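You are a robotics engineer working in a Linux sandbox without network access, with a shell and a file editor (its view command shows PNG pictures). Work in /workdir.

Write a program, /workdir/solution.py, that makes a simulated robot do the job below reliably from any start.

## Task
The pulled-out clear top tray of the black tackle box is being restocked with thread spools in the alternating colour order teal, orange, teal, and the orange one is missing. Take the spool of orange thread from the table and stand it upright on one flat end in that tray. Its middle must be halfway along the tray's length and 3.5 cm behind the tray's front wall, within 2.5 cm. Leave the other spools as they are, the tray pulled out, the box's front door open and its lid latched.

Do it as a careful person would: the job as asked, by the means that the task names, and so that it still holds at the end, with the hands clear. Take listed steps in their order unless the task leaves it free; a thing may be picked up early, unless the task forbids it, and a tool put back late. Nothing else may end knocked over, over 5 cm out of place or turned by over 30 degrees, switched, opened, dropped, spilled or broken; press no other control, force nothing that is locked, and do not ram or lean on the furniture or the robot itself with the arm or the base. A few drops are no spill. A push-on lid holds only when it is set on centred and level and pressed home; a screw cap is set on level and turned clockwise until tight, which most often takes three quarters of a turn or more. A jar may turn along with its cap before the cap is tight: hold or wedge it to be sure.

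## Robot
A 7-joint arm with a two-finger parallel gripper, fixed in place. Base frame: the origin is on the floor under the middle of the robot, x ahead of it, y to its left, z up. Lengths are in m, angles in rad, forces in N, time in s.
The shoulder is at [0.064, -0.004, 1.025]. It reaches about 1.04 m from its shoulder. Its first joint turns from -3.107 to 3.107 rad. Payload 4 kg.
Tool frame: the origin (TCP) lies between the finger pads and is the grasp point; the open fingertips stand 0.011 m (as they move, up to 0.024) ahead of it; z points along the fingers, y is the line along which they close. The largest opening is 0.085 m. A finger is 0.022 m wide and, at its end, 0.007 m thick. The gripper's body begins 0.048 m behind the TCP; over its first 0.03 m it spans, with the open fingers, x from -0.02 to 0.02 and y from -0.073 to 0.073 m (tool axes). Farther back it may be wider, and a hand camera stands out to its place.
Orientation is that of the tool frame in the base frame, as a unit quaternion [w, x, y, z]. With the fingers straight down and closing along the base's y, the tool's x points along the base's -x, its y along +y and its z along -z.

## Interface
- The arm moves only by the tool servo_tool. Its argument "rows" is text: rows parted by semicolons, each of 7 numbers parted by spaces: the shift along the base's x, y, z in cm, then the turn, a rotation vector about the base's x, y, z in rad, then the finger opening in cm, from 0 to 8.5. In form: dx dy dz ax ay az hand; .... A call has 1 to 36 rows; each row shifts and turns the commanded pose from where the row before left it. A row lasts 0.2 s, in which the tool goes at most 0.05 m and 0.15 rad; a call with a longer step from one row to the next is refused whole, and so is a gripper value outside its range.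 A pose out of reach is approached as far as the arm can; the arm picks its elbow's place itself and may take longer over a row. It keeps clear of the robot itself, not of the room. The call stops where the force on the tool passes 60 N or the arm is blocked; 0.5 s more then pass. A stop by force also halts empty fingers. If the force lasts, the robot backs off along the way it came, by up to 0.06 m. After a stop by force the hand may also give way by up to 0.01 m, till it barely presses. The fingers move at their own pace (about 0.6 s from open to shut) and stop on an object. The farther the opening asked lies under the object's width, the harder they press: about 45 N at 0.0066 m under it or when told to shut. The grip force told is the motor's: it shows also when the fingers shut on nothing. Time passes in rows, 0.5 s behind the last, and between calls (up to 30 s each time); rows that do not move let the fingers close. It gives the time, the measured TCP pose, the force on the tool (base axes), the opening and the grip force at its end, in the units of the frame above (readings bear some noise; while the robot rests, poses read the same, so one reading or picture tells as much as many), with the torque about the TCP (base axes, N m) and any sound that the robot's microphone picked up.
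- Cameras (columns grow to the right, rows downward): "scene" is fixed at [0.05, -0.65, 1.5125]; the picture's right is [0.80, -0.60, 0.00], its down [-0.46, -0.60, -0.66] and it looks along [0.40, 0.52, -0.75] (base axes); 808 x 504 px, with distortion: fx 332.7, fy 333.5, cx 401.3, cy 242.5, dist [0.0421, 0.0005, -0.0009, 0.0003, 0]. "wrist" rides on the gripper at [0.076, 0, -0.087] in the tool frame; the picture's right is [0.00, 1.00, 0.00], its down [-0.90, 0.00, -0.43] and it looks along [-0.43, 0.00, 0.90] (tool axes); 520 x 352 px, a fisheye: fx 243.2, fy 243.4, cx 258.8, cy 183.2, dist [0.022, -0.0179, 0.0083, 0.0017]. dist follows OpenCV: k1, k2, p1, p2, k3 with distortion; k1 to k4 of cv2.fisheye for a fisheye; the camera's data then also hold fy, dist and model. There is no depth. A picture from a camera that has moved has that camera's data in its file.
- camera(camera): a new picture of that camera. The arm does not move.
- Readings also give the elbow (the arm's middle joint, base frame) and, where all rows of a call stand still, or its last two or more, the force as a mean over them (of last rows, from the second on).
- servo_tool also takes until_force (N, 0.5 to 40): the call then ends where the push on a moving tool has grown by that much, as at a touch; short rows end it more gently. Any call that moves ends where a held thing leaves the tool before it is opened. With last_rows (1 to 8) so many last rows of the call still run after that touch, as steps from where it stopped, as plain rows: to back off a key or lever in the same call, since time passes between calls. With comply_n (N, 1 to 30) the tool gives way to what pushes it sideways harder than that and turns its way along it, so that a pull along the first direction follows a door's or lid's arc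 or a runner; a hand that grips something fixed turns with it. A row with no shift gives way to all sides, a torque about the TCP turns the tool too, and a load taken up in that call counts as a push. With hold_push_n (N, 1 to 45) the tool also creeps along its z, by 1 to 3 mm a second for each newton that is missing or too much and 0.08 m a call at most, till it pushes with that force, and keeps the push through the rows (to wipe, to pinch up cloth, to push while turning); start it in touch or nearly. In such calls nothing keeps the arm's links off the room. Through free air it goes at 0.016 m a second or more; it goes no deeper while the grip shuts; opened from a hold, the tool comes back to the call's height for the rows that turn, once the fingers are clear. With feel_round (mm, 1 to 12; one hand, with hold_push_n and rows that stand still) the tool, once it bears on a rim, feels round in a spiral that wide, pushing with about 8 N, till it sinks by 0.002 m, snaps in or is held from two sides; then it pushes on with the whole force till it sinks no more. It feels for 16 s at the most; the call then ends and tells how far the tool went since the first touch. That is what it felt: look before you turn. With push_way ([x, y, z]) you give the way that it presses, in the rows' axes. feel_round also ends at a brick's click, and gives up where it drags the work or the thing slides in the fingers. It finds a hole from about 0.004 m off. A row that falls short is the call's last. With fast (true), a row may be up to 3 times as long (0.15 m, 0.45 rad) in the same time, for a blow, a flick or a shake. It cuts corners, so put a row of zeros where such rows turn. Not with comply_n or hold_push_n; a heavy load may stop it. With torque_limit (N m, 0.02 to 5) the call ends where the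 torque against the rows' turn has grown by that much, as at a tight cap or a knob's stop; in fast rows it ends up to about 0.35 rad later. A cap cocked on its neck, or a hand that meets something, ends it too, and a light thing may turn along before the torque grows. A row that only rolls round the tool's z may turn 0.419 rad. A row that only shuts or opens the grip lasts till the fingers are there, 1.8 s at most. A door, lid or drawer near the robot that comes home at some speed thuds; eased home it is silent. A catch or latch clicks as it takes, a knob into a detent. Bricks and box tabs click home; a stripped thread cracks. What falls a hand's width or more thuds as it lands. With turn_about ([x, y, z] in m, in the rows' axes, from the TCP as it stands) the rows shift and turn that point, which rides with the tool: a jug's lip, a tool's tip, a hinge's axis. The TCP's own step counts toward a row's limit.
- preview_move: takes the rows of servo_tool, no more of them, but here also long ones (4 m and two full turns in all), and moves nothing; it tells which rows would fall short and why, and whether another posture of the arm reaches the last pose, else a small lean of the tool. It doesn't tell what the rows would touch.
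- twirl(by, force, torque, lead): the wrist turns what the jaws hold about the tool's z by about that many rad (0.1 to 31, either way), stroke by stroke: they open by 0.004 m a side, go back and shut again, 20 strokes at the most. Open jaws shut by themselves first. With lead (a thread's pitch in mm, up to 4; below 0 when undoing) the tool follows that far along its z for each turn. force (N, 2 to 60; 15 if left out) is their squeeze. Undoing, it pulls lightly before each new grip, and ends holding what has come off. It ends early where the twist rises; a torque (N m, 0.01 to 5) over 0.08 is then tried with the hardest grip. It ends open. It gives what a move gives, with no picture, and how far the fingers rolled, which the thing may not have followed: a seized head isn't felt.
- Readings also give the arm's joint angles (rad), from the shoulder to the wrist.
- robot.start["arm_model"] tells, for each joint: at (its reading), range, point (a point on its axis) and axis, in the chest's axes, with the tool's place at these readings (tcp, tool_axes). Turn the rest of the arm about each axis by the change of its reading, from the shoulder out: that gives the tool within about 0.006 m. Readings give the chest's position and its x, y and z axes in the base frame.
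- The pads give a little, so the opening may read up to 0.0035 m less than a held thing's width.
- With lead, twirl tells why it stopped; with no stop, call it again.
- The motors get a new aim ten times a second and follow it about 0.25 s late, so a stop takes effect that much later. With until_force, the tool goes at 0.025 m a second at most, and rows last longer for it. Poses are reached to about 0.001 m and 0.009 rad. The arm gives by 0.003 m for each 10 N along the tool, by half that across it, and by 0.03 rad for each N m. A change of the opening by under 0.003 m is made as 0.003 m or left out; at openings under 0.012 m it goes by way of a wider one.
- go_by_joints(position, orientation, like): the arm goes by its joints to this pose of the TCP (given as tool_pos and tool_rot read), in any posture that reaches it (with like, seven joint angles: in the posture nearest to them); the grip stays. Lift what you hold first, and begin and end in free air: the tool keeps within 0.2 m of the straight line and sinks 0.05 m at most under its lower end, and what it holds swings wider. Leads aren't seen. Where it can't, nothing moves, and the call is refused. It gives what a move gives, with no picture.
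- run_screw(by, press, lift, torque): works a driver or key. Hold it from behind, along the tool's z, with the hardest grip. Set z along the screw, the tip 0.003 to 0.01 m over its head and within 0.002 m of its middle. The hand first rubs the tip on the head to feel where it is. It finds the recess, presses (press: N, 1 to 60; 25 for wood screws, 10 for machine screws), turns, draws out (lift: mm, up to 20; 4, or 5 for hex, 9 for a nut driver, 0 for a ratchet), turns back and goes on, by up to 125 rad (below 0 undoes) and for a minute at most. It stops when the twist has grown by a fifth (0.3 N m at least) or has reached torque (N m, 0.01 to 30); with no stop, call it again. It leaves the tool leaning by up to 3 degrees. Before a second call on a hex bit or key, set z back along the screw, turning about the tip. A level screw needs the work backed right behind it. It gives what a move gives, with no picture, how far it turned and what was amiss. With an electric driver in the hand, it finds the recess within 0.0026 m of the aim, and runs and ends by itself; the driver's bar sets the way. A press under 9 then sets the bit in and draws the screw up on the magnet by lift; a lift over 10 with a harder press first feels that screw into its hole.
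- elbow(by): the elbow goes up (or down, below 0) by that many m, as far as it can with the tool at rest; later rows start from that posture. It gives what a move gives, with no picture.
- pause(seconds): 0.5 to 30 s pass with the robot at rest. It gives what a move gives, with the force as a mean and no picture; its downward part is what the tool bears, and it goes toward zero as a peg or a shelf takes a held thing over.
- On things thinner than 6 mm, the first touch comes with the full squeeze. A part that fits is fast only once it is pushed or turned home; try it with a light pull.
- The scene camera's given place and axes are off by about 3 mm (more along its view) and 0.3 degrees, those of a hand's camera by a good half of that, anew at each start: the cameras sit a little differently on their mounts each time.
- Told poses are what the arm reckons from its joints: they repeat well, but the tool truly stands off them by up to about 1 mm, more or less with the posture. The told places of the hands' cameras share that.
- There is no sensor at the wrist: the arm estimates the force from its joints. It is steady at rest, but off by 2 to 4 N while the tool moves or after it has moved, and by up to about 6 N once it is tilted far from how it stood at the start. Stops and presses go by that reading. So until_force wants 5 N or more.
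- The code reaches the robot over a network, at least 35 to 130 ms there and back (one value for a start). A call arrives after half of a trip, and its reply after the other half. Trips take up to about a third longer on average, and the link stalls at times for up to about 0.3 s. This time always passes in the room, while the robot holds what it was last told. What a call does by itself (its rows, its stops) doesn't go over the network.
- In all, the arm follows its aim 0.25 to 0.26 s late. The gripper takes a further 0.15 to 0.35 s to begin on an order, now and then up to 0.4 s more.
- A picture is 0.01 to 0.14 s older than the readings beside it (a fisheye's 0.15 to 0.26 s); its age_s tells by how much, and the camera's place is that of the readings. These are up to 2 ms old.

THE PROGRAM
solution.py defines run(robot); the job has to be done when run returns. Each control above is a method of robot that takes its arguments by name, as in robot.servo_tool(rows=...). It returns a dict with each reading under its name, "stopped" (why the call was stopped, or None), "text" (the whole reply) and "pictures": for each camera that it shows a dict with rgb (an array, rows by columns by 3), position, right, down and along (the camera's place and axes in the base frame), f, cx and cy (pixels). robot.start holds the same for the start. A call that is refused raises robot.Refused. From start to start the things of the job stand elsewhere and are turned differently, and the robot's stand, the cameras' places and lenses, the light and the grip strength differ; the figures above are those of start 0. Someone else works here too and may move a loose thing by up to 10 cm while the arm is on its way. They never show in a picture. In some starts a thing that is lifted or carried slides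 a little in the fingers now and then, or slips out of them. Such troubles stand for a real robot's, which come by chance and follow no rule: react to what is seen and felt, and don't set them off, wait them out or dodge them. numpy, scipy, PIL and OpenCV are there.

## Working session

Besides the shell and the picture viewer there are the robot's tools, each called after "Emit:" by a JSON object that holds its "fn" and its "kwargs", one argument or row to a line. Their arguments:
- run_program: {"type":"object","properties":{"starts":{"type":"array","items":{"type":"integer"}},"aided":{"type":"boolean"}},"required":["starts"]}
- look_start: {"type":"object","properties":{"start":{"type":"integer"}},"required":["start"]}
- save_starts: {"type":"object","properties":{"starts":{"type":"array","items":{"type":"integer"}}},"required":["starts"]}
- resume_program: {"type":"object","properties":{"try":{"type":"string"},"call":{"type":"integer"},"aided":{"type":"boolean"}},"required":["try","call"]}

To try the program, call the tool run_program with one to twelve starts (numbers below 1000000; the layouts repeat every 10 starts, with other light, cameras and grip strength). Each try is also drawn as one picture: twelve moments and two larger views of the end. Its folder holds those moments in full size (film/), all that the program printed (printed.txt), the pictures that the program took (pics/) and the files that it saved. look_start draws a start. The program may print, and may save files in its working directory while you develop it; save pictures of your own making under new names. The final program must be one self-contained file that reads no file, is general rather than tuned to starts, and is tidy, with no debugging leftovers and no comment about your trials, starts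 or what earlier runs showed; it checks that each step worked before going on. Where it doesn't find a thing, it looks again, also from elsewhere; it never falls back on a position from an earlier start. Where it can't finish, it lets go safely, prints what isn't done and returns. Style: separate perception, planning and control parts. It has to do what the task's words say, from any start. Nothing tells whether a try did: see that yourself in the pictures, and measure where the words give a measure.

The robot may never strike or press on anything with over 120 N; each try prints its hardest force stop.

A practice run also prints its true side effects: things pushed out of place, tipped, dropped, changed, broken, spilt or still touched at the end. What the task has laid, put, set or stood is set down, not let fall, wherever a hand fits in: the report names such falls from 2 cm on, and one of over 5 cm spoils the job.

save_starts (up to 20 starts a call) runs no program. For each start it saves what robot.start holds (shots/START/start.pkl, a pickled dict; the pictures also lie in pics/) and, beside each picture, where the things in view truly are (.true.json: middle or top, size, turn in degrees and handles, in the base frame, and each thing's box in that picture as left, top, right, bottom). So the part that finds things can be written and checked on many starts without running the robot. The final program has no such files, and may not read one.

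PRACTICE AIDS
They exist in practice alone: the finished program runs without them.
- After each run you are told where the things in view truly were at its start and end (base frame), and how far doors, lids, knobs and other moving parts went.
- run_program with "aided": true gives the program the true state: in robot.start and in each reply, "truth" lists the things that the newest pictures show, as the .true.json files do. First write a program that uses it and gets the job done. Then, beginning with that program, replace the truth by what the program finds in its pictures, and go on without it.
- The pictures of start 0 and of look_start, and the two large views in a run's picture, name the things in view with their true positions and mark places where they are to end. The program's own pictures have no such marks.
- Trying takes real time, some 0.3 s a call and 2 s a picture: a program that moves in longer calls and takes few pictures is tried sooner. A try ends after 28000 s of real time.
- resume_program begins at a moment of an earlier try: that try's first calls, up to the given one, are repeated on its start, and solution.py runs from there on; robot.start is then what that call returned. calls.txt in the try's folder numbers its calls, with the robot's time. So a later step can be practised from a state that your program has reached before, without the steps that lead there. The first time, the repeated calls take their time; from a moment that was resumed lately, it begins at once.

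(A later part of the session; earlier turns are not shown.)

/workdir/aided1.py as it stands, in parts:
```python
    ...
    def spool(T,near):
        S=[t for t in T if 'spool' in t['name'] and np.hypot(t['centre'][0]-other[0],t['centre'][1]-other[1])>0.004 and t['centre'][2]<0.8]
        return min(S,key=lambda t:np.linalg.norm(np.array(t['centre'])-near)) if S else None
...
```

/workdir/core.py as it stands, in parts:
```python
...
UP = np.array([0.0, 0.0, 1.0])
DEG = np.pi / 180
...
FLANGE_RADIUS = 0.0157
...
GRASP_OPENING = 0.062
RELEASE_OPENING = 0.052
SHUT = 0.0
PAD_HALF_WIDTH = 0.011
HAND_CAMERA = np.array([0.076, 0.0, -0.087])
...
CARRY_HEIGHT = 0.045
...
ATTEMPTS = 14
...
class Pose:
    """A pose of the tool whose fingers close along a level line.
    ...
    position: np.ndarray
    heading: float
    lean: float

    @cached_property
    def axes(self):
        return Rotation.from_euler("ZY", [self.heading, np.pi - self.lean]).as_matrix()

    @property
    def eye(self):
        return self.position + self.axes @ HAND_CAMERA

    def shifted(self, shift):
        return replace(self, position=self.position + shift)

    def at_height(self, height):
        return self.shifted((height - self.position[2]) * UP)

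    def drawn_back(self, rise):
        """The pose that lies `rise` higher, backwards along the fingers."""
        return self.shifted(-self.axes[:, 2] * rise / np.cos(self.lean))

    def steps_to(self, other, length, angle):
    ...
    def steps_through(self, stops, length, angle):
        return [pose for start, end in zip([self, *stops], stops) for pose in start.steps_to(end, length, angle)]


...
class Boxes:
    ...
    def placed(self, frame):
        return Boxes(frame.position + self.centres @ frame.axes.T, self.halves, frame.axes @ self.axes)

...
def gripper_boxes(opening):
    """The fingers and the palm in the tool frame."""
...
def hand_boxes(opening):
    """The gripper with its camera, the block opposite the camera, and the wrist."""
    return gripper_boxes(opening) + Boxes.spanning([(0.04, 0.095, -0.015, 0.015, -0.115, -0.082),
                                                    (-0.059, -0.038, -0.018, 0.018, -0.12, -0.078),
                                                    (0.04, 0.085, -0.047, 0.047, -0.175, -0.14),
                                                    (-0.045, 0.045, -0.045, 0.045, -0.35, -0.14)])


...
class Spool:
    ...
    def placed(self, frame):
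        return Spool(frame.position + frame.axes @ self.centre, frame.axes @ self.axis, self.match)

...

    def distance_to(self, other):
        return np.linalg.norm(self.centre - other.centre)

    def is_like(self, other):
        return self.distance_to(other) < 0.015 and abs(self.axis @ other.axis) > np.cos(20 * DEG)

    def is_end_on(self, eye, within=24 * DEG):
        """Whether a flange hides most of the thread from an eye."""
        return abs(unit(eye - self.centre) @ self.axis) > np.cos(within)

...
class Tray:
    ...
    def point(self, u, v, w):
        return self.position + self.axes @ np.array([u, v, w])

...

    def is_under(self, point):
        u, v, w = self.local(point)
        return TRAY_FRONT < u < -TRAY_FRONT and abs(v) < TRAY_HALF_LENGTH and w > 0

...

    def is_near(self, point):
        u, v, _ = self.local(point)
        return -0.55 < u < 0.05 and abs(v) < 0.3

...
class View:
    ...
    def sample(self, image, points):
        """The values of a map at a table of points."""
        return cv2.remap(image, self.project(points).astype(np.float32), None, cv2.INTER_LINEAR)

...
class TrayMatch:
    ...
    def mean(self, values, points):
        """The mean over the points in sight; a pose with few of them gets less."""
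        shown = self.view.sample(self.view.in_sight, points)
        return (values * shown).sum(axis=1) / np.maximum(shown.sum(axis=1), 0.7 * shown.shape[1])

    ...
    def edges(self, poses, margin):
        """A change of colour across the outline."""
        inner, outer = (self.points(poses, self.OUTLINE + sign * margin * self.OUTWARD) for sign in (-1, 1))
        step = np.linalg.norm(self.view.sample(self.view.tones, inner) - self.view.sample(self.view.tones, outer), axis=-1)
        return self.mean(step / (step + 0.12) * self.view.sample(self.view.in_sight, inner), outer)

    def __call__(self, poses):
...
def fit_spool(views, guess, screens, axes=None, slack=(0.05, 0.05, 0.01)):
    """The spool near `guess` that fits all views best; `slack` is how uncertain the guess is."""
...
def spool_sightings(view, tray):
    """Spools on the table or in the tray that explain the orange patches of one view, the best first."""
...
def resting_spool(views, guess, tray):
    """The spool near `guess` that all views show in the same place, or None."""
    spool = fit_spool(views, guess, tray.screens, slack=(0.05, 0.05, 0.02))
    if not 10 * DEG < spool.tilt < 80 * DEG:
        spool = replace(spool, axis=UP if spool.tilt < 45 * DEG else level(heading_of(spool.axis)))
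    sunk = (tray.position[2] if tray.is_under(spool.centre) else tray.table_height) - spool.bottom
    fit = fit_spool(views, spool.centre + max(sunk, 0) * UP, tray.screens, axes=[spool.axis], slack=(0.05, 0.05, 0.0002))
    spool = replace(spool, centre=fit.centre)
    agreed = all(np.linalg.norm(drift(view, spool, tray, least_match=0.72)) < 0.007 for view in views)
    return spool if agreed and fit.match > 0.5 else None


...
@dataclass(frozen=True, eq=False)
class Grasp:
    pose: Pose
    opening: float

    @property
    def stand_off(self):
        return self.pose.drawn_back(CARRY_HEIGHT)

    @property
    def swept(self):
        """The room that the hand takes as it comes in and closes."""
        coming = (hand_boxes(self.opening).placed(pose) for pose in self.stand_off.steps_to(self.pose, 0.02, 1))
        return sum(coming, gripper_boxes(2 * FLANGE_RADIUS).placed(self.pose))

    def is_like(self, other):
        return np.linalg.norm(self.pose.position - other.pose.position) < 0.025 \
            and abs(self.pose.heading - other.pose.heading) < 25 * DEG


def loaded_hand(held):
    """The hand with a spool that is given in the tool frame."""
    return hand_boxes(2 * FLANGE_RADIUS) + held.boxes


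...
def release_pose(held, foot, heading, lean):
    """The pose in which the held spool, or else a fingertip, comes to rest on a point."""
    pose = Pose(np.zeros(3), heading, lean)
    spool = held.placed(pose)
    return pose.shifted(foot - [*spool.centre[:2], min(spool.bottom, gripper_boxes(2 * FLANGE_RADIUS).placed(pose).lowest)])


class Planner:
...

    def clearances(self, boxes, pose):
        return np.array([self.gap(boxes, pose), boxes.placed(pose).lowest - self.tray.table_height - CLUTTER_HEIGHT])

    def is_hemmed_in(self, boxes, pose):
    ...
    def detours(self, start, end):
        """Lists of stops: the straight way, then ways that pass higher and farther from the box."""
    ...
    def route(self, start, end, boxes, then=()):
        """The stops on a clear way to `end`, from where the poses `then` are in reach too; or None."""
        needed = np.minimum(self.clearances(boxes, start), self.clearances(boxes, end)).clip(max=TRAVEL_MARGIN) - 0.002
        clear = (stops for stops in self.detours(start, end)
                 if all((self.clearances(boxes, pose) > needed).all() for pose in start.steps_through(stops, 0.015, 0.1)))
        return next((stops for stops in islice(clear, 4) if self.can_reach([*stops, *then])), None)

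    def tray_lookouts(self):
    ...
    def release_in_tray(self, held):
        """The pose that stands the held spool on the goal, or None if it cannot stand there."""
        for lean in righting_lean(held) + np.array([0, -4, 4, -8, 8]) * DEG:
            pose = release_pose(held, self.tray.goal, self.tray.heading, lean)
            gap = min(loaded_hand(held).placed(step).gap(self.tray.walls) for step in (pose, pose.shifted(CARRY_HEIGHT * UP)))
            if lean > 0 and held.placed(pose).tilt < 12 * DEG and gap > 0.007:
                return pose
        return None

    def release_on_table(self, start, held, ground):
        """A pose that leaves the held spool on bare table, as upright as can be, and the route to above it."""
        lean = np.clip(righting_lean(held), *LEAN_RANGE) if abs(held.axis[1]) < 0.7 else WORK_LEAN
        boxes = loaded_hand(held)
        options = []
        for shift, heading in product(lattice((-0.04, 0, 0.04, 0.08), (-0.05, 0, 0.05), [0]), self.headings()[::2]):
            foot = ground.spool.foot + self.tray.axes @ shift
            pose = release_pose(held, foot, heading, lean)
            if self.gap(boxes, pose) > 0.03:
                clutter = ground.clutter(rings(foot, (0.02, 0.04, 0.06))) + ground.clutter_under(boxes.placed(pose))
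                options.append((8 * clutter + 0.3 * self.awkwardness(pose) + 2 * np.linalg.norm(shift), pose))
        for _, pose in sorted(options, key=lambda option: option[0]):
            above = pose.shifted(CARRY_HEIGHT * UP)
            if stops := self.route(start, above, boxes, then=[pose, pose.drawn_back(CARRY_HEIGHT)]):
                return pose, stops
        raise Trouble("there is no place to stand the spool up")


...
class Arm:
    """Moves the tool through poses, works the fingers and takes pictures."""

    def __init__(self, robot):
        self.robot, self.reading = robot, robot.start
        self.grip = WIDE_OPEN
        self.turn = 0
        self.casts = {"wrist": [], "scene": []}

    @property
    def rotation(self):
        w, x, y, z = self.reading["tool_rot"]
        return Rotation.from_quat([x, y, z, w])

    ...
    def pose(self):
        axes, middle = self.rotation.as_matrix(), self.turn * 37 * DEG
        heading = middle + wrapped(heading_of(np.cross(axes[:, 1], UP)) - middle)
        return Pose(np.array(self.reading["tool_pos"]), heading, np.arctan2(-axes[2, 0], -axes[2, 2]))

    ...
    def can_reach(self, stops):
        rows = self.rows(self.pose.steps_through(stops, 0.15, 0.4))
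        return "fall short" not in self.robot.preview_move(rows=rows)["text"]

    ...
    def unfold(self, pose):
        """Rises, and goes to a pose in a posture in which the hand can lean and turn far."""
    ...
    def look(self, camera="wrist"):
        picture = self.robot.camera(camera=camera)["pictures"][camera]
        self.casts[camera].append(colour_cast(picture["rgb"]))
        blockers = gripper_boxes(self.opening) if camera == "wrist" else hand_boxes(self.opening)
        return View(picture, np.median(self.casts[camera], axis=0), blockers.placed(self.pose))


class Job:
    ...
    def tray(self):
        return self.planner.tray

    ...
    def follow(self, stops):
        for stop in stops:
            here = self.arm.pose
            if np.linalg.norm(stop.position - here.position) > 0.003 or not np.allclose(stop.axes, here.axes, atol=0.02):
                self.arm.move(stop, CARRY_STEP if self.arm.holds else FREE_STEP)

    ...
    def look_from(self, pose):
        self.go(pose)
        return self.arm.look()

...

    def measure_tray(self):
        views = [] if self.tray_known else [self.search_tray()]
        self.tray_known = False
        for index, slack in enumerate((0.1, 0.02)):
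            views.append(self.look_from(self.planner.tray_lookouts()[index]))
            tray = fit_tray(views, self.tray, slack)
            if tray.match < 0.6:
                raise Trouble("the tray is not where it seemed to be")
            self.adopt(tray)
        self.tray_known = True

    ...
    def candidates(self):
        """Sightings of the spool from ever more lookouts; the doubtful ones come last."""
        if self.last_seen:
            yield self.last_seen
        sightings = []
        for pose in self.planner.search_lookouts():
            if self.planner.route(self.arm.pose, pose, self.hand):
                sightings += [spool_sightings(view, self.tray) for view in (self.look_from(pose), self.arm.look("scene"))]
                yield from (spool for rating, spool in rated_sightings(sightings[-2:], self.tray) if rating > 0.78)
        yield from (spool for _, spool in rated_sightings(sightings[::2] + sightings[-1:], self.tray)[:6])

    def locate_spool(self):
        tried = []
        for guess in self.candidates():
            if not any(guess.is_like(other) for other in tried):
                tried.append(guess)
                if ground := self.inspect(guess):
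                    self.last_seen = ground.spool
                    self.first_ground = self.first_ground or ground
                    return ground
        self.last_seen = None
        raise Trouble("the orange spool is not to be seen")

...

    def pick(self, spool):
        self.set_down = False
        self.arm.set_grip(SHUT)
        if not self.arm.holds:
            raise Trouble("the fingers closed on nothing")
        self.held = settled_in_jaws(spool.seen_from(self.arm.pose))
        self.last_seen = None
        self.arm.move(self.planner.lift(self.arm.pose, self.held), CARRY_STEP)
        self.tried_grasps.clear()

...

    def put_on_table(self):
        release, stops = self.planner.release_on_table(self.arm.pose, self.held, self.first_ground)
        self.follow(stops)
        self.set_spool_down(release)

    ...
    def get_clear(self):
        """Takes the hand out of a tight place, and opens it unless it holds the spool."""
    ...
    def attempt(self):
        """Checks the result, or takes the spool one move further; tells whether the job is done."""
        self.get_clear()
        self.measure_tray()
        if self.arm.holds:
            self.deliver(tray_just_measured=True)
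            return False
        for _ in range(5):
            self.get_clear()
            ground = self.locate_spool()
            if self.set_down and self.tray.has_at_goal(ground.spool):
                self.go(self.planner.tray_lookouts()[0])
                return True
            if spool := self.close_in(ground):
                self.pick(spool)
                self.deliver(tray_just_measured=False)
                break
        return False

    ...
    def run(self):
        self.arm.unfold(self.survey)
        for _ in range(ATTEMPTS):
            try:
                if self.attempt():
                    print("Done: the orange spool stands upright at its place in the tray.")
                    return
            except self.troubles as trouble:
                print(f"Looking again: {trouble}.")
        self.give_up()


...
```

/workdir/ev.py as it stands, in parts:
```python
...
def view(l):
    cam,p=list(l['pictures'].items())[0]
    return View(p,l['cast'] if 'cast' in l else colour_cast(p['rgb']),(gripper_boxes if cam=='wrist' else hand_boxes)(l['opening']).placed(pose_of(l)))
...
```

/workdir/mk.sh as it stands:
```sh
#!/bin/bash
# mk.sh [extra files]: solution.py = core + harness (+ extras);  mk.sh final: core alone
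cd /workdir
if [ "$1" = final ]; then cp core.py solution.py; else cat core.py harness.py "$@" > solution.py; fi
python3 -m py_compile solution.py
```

```bash
cd /workdir && python3 - <<'E'
s=open('core.py').read()
def rep(a,b,n=1):
    global s
    assert s.count(a)==n,(a,s.count(a))
    s=s.replace(a,b)
rep('''        step = np.linalg.norm(self.view.sample(self.view.tones, inner) - self.view.sample(self.view.tones, outer), axis=-1)
        return self.mean(step / (step + 0.12) * self.view.sample(self.view.in_sight, inner), outer)
''','''        view = self.view
        step = np.linalg.norm(view.sample(view.tones, inner) - view.sample(view.tones, outer), axis=-1)
        return self.mean(step / (step + 0.12) * view.sample(view.in_sight, inner), outer)
''')
rep('''    fit = fit_spool(views, spool.centre + max(sunk, 0) * UP, tray.screens, axes=[spool.axis], slack=(0.05, 0.05, 0.0002))
''','''    supported = spool.centre + max(sunk, 0) * UP
    fit = fit_spool(views, supported, tray.screens, axes=[spool.axis], slack=(0.05, 0.05, 0.0002))
''')
rep('''    return pose.shifted(foot - [*spool.centre[:2], min(spool.bottom, gripper_boxes(2 * FLANGE_RADIUS).placed(pose).lowest)])
''','''    lowest = min(spool.bottom, gripper_boxes(HOLD_OPENING).placed(pose).lowest)
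    return pose.shifted(foot - [*spool.centre[:2], lowest])
''')
s=s.replace("gripper_boxes(2 * FLANGE_RADIUS)","gripper_boxes(HOLD_OPENING)").replace("hand_boxes(2 * FLANGE_RADIUS)","hand_boxes(HOLD_OPENING)")
rep("RELEASE_OPENING = 0.052\n","RELEASE_OPENING = 0.052\nHOLD_OPENING = 2 * FLANGE_RADIUS\n")
rep('''        clear = (stops for stops in self.detours(start, end)
                 if all((self.clearances(boxes, pose) > needed).all() for pose in start.steps_through(stops, 0.015, 0.1)))
        return next((stops for stops in islice(clear, 4) if self.can_reach([*stops, *then])), None)
''','''
        def is_clear(stops):
            return all((self.clearances(boxes, pose) > needed).all() for pose in start.steps_through(stops, 0.015, 0.1))

        clear = islice(filter(is_clear, self.detours(start, end)), 4)
        return next((stops for stops in clear if self.can_reach([*stops, *then])), None)
''')
rep('''            gap = min(loaded_hand(held).placed(step).gap(self.tray.walls) for step in (pose, pose.shifted(CARRY_HEIGHT * UP)))
''','''            above = pose.shifted(CARRY_HEIGHT * UP)
            gap = min(loaded_hand(held).placed(step).gap(self.tray.walls) for step in (pose, above))
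''')
rep('''            here = self.arm.pose
            if np.linalg.norm(stop.position - here.position) > 0.003 or not np.allclose(stop.axes, here.axes, atol=0.02):
''','''            if not stop.is_like(self.arm.pose):
''')
rep('''    def shifted(self, shift):
        return replace(self, position=self.position + shift)
''','''    def is_like(self, other):
        return np.linalg.norm(self.position - other.position) < 0.003 and np.allclose(self.axes, other.axes, atol=0.02)

    def shifted(self, shift):
        return replace(self, position=self.position + shift)
''')
rep('''                sightings += [spool_sightings(view, self.tray) for view in (self.look_from(pose), self.arm.look("scene"))]
''','''                views = self.look_from(pose), self.arm.look("scene")
                sightings += [spool_sightings(view, self.tray) for view in views]
''')
rep('''        """Checks the result, or takes the spool one move further; tells whether the job is done."""
        self.get_clear()
''','''        """Checks the result, or takes the spool one move further; tells whether the job is done."""
        if not self.arm.turn:
            self.arm.unfold(self.survey)
        self.get_clear()
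''')
rep('''        self.arm.unfold(self.survey)
        for _ in range(ATTEMPTS):''','''        for _ in range(ATTEMPTS):''')
rep('''    """Moves the tool through poses, works the fingers and takes pictures."""
''','''    """Moves the tool through poses, works the fingers and takes pictures.

    `turn` is 0 until the arm is unfolded, then the direction in which the hand can turn farther.
    """
''')
rep('''    @property
    def foot(self):
        return np.array([*self.centre[:2], self.bottom])

    def distance_to''','''    def distance_to''')
rep('''    @property
    def boxes(self):
        axes = Rotation.align''','''    @property
    def foot(self):
        return np.array([*self.centre[:2], self.bottom])

    @property
    def boxes(self):
        axes = Rotation.align''')
rep('''    def is_near(self, point):
        u, v, _''','''    def is_near(self, point):
        """Whether a point lies on the stretch of table between the robot and the box."""
        u, v, _''')
rep('''    def is_under(self, point):
        u, v, w''','''    def is_under(self, point):
        """Whether the tray's floor lies under a point."""
        u, v, w''')
rep('''    def clearances(self, boxes, pose):
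''','''    def clearances(self, boxes, pose):
        """The room to the tackle box, and to the things on the table."""
''')
rep('''class Grasp:
    pose: Pose''','''class Grasp:
    """Where the fingers close, and how far open they come in."""
    pose: Pose''')
rep('''    def measure_tray(self):
''','''    def measure_tray(self):
        """Fits the tray to a far and a near view; searches for it first if it is not known."""
''')
rep('''    def locate_spool(self):
''','''    def locate_spool(self):
        """The Ground of the first sighting that a close look bears out."""
''')
rep('''    def pick(self, spool):
''','''    def pick(self, spool):
        """Closes the fingers on the spool and lifts it."""
''')
rep('''    def put_on_table(self):
''','''    def put_on_table(self):
        """Stands the held spool on bare table, near where it was first found."""
''')
open('core.py','w').write(s)
E
awk 'length>120{print NR": "$0}' core.py; ./mk.sh final; cmp core.py solution.py; grep -n -i "start [0-9]\|trial\|debug\|earlier\|open(\|truth\|pickle" solution.py; sed -n '/^class Job/,$p' solution.py
```

```text
class Job:
    """The steps of the job, and what is known of the tray and the spool."""

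    def __init__(self, robot):
        self.arm = Arm(robot)
        self.troubles = (Trouble, robot.Refused)
        self.survey = Pose(np.array(robot.start["chest position"]) + [0.4, 0, 0.095], 0.0, 20 * DEG)
        self.planner = None
        self.tray_known = False
        self.last_seen = None
        self.first_ground = None
        self.tried_grasps = []
        self.held = None
        self.set_down = False

    @property
    def tray(self):
        return self.planner.tray

    @property
    def hand(self):
        return loaded_hand(self.held) if self.arm.holds else hand_boxes(self.arm.opening)

    def follow(self, stops):
        for stop in stops:
            if not stop.is_like(self.arm.pose):
                self.arm.move(stop, CARRY_STEP if self.arm.holds else FREE_STEP)

    def go(self, pose):
        stops = self.planner.route(self.arm.pose, pose, self.hand) if self.planner else [pose]
        if not stops:
            raise Trouble("there is no clear way for the hand")
        self.follow(stops)

    def look_from(self, pose):
        self.go(pose)
        return self.arm.look()

    # ---------------------------------------------------------------------------- the tray

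    def adopt(self, tray):
        self.planner = Planner(tray, self.arm.turn, self.arm.can_reach)

    def search_tray(self):
        """Looks round until the tray shows; gives the view that shows it."""
        for swing, rise in ((0, 0), (30, 0), (-30, 0), (0, 0.1)):
            position = self.survey.position + (rise + 0.05 * abs(np.sign(swing))) * UP
            view = self.look_from(Pose(position, swing * DEG, self.survey.lean))
            tray = find_tray(view)
            if tray and tray.match > 0.65:
                self.adopt(tray)
                return view
        raise Trouble("the tray is not to be seen")

    def measure_tray(self):
        """Fits the tray to a far and a near view; searches for it first if it is not known."""
        views = [] if self.tray_known else [self.search_tray()]
        self.tray_known = False
        for index, slack in enumerate((0.1, 0.02)):
            views.append(self.look_from(self.planner.tray_lookouts()[index]))
            tray = fit_tray(views, self.tray, slack)
            if tray.match < 0.6:
                raise Trouble("the tray is not where it seemed to be")
            self.adopt(tray)
        self.tray_known = True

    # --------------------------------------------------------------------------- the spool

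    def inspect(self, guess):
        """Looks at a sighting from two sides until both show a spool at rest; gives its Ground, or None."""
        for _ in range(5):
            views = []
            for _ in range(2):
                stops = self.planner.close_look(self.arm.pose, guess, views)
                if not stops:
                    return None
                self.follow(stops)
                views.append(self.arm.look())
            near = [spool for view in views[::-1] for spool in spool_sightings(view, self.tray)
                    if spool.distance_to(guess) < 0.2 and (likelihood(spool) > 0.62 or spool.match > 0.78)]
            if not near:
                return None
            spool = resting_spool(views, near[0].centre, self.tray)
            if spool and spool.distance_to(guess) < 0.08:
                return Ground(views, spool)
            guess = near[0]
        return None

    def candidates(self):
        """Sightings of the spool from ever more lookouts; the doubtful ones come last."""
        if self.last_seen:
            yield self.last_seen
        sightings = []
        for pose in self.planner.search_lookouts():
            if self.planner.route(self.arm.pose, pose, self.hand):
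                views = self.look_from(pose), self.arm.look("scene")
                sightings += [spool_sightings(view, self.tray) for view in views]
                yield from (spool for rating, spool in rated_sightings(sightings[-2:], self.tray) if rating > 0.78)
        yield from (spool for _, spool in rated_sightings(sightings[::2] + sightings[-1:], self.tray)[:6])

    def locate_spool(self):
        """The Ground of the first sighting that a close look bears out."""
        tried = []
        for guess in self.candidates():
            if not any(guess.is_like(other) for other in tried):
                tried.append(guess)
                if ground := self.inspect(guess):
                    self.last_seen = ground.spool
                    self.first_ground = self.first_ground or ground
                    return ground
        self.last_seen = None
        raise Trouble("the orange spool is not to be seen")

    def close_in(self, ground):
        """Brings the open fingers round the spool; gives the spool there, or None if it has moved away."""
        grasp, stops = self.planner.grasp(self.arm.pose, ground, self.tried_grasps)
        self.tried_grasps.append(grasp)
        self.arm.set_grip(grasp.opening)
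        self.follow(stops)
        shift = drift(self.arm.look(), ground.spool, self.tray)
        if np.linalg.norm(shift) > 0.009:
            return None
        spool, pose = replace(ground.spool, centre=ground.spool.centre + shift), grasp.pose.shifted(shift)
        self.arm.feel_towards(pose, 0.005, force=8)
        if np.linalg.norm(self.arm.pose.position - pose.position) > 0.006:
            raise Trouble("a finger met something beside the spool")
        shift = drift(self.arm.look(), spool, self.tray)
        return replace(spool, centre=spool.centre + shift) if np.linalg.norm(shift) < 0.007 else None

    def pick(self, spool):
        """Closes the fingers on the spool and lifts it."""
        self.set_down = False
        self.arm.set_grip(SHUT)
        if not self.arm.holds:
            raise Trouble("the fingers closed on nothing")
        self.held = settled_in_jaws(spool.seen_from(self.arm.pose))
        self.last_seen = None
        self.arm.move(self.planner.lift(self.arm.pose, self.held), CARRY_STEP)
        self.tried_grasps.clear()

    def plan_release(self, view):
        """Notes how the spool sits in the fingers; gives the pose that stands it on the goal, or None."""
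        held = held_spool(view, self.arm.pose, self.held, self.tray)
        self.held = held or self.held
        return held and self.planner.release_in_tray(held)

    def deliver(self, tray_just_measured):
        """Carries the spool over the front wall to the goal; one that cannot stand there goes to the table."""
        release = self.plan_release(self.arm.look())
        for short_of_goal in (0.14, 0.0):
            if release:
                view = self.look_from(release.shifted(CARRY_HEIGHT * UP - short_of_goal * self.planner.forward))
                release = self.plan_release(view)
        if not release:
            self.put_on_table()
        elif tray_just_measured or shows_outline(view, self.tray):
            self.set_spool_down(release)
            self.set_down = True
        else:
            raise Trouble("the tray is not where it was")

    def put_on_table(self):
        """Stands the held spool on bare table, near where it was first found."""
        release, stops = self.planner.release_on_table(self.arm.pose, self.held, self.first_ground)
        self.follow(stops)
        self.set_spool_down(release)

    def set_spool_down(self, release):
        """Lowers the spool until it bears on its support, lets go and withdraws."""
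        self.arm.move(release.shifted(0.014 * UP), CARRY_STEP)
        for _ in range(3):
            if not self.arm.feel_towards(release.shifted(-0.012 * UP), TOUCH_STEP, force=5):
                raise Trouble("the spool found no support")
            if self.arm.pose.position[2] < release.position[2] + 0.006:
                break
        self.last_seen = replace(self.held.placed(self.arm.pose), axis=UP)
        self.arm.set_grip(RELEASE_OPENING)
        self.arm.move(self.arm.pose.drawn_back(CARRY_HEIGHT + 0.005), CARRY_STEP)

    # ----------------------------------------------------------------------------- the job

    def get_clear(self):
        """Takes the hand out of a tight place, and opens it unless it holds the spool."""
        pose = self.arm.pose
        if self.planner and self.planner.is_hemmed_in(self.hand, pose):
            way_out = self.planner.lift(pose, self.held) if self.arm.holds else pose.drawn_back(CARRY_HEIGHT)
            self.arm.move(way_out, CARRY_STEP)
        if not self.arm.holds and self.arm.grip != WIDE_OPEN:
            self.arm.set_grip(WIDE_OPEN)

    def attempt(self):
        """Checks the result, or takes the spool one move further; tells whether the job is done."""
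        if not self.arm.turn:
            self.arm.unfold(self.survey)
        self.get_clear()
        self.measure_tray()
        if self.arm.holds:
            self.deliver(tray_just_measured=True)
            return False
        for _ in range(5):
            self.get_clear()
            ground = self.locate_spool()
            if self.set_down and self.tray.has_at_goal(ground.spool):
                self.go(self.planner.tray_lookouts()[0])
                return True
            if spool := self.close_in(ground):
                self.pick(spool)
                self.deliver(tray_just_measured=False)
                break
        return False

    def give_up(self):
        """Leaves a held spool on the table, or else on what is under it, and takes the hand away."""
        print("Not done: the orange spool was not seen standing upright at its place in the tray.")
        with suppress(*self.troubles):
            self.get_clear()
            if self.arm.holds:
                self.put_on_table()
        with suppress(*self.troubles):
            if self.arm.holds:
                self.arm.feel_towards(self.arm.pose.at_height(self.tray.table_height), 0.012, force=6)
                self.arm.set_grip(RELEASE_OPENING)
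            self.get_clear()
            self.go(self.survey)

    def run(self):
        for _ in range(ATTEMPTS):
            try:
                if self.attempt():
                    print("Done: the orange spool stands upright at its place in the tray.")
                    return
            except self.troubles as trouble:
                print(f"Looking again: {trouble}.")
        self.give_up()


def run(robot):
    Job(robot).run()
```

```bash
cd /workdir && python3 - <<'E'
s=open('core.py').read()
a='''        for swing, rise in ((0, 0), (30, 0), (-30, 0), (0, 0.1)):
            position = self.survey.position + (rise + 0.05 * abs(np.sign(swing))) * UP
            view = self.look_from(Pose(position, swing * DEG, self.survey.lean))
'''
b='''        for swing, rise in ((0, 0), (30, 0.05), (-30, 0.05), (0, 0.1)):
            view = self.look_from(replace(self.survey.shifted(rise * UP), heading=swing * DEG))
'''
assert a in s
open('core.py','w').write(s.replace(a,b))
E
./mk.sh final; md5sum solution.py
```

```text
783c92c580964c3722184e5ec9917d8e  solution.py
```

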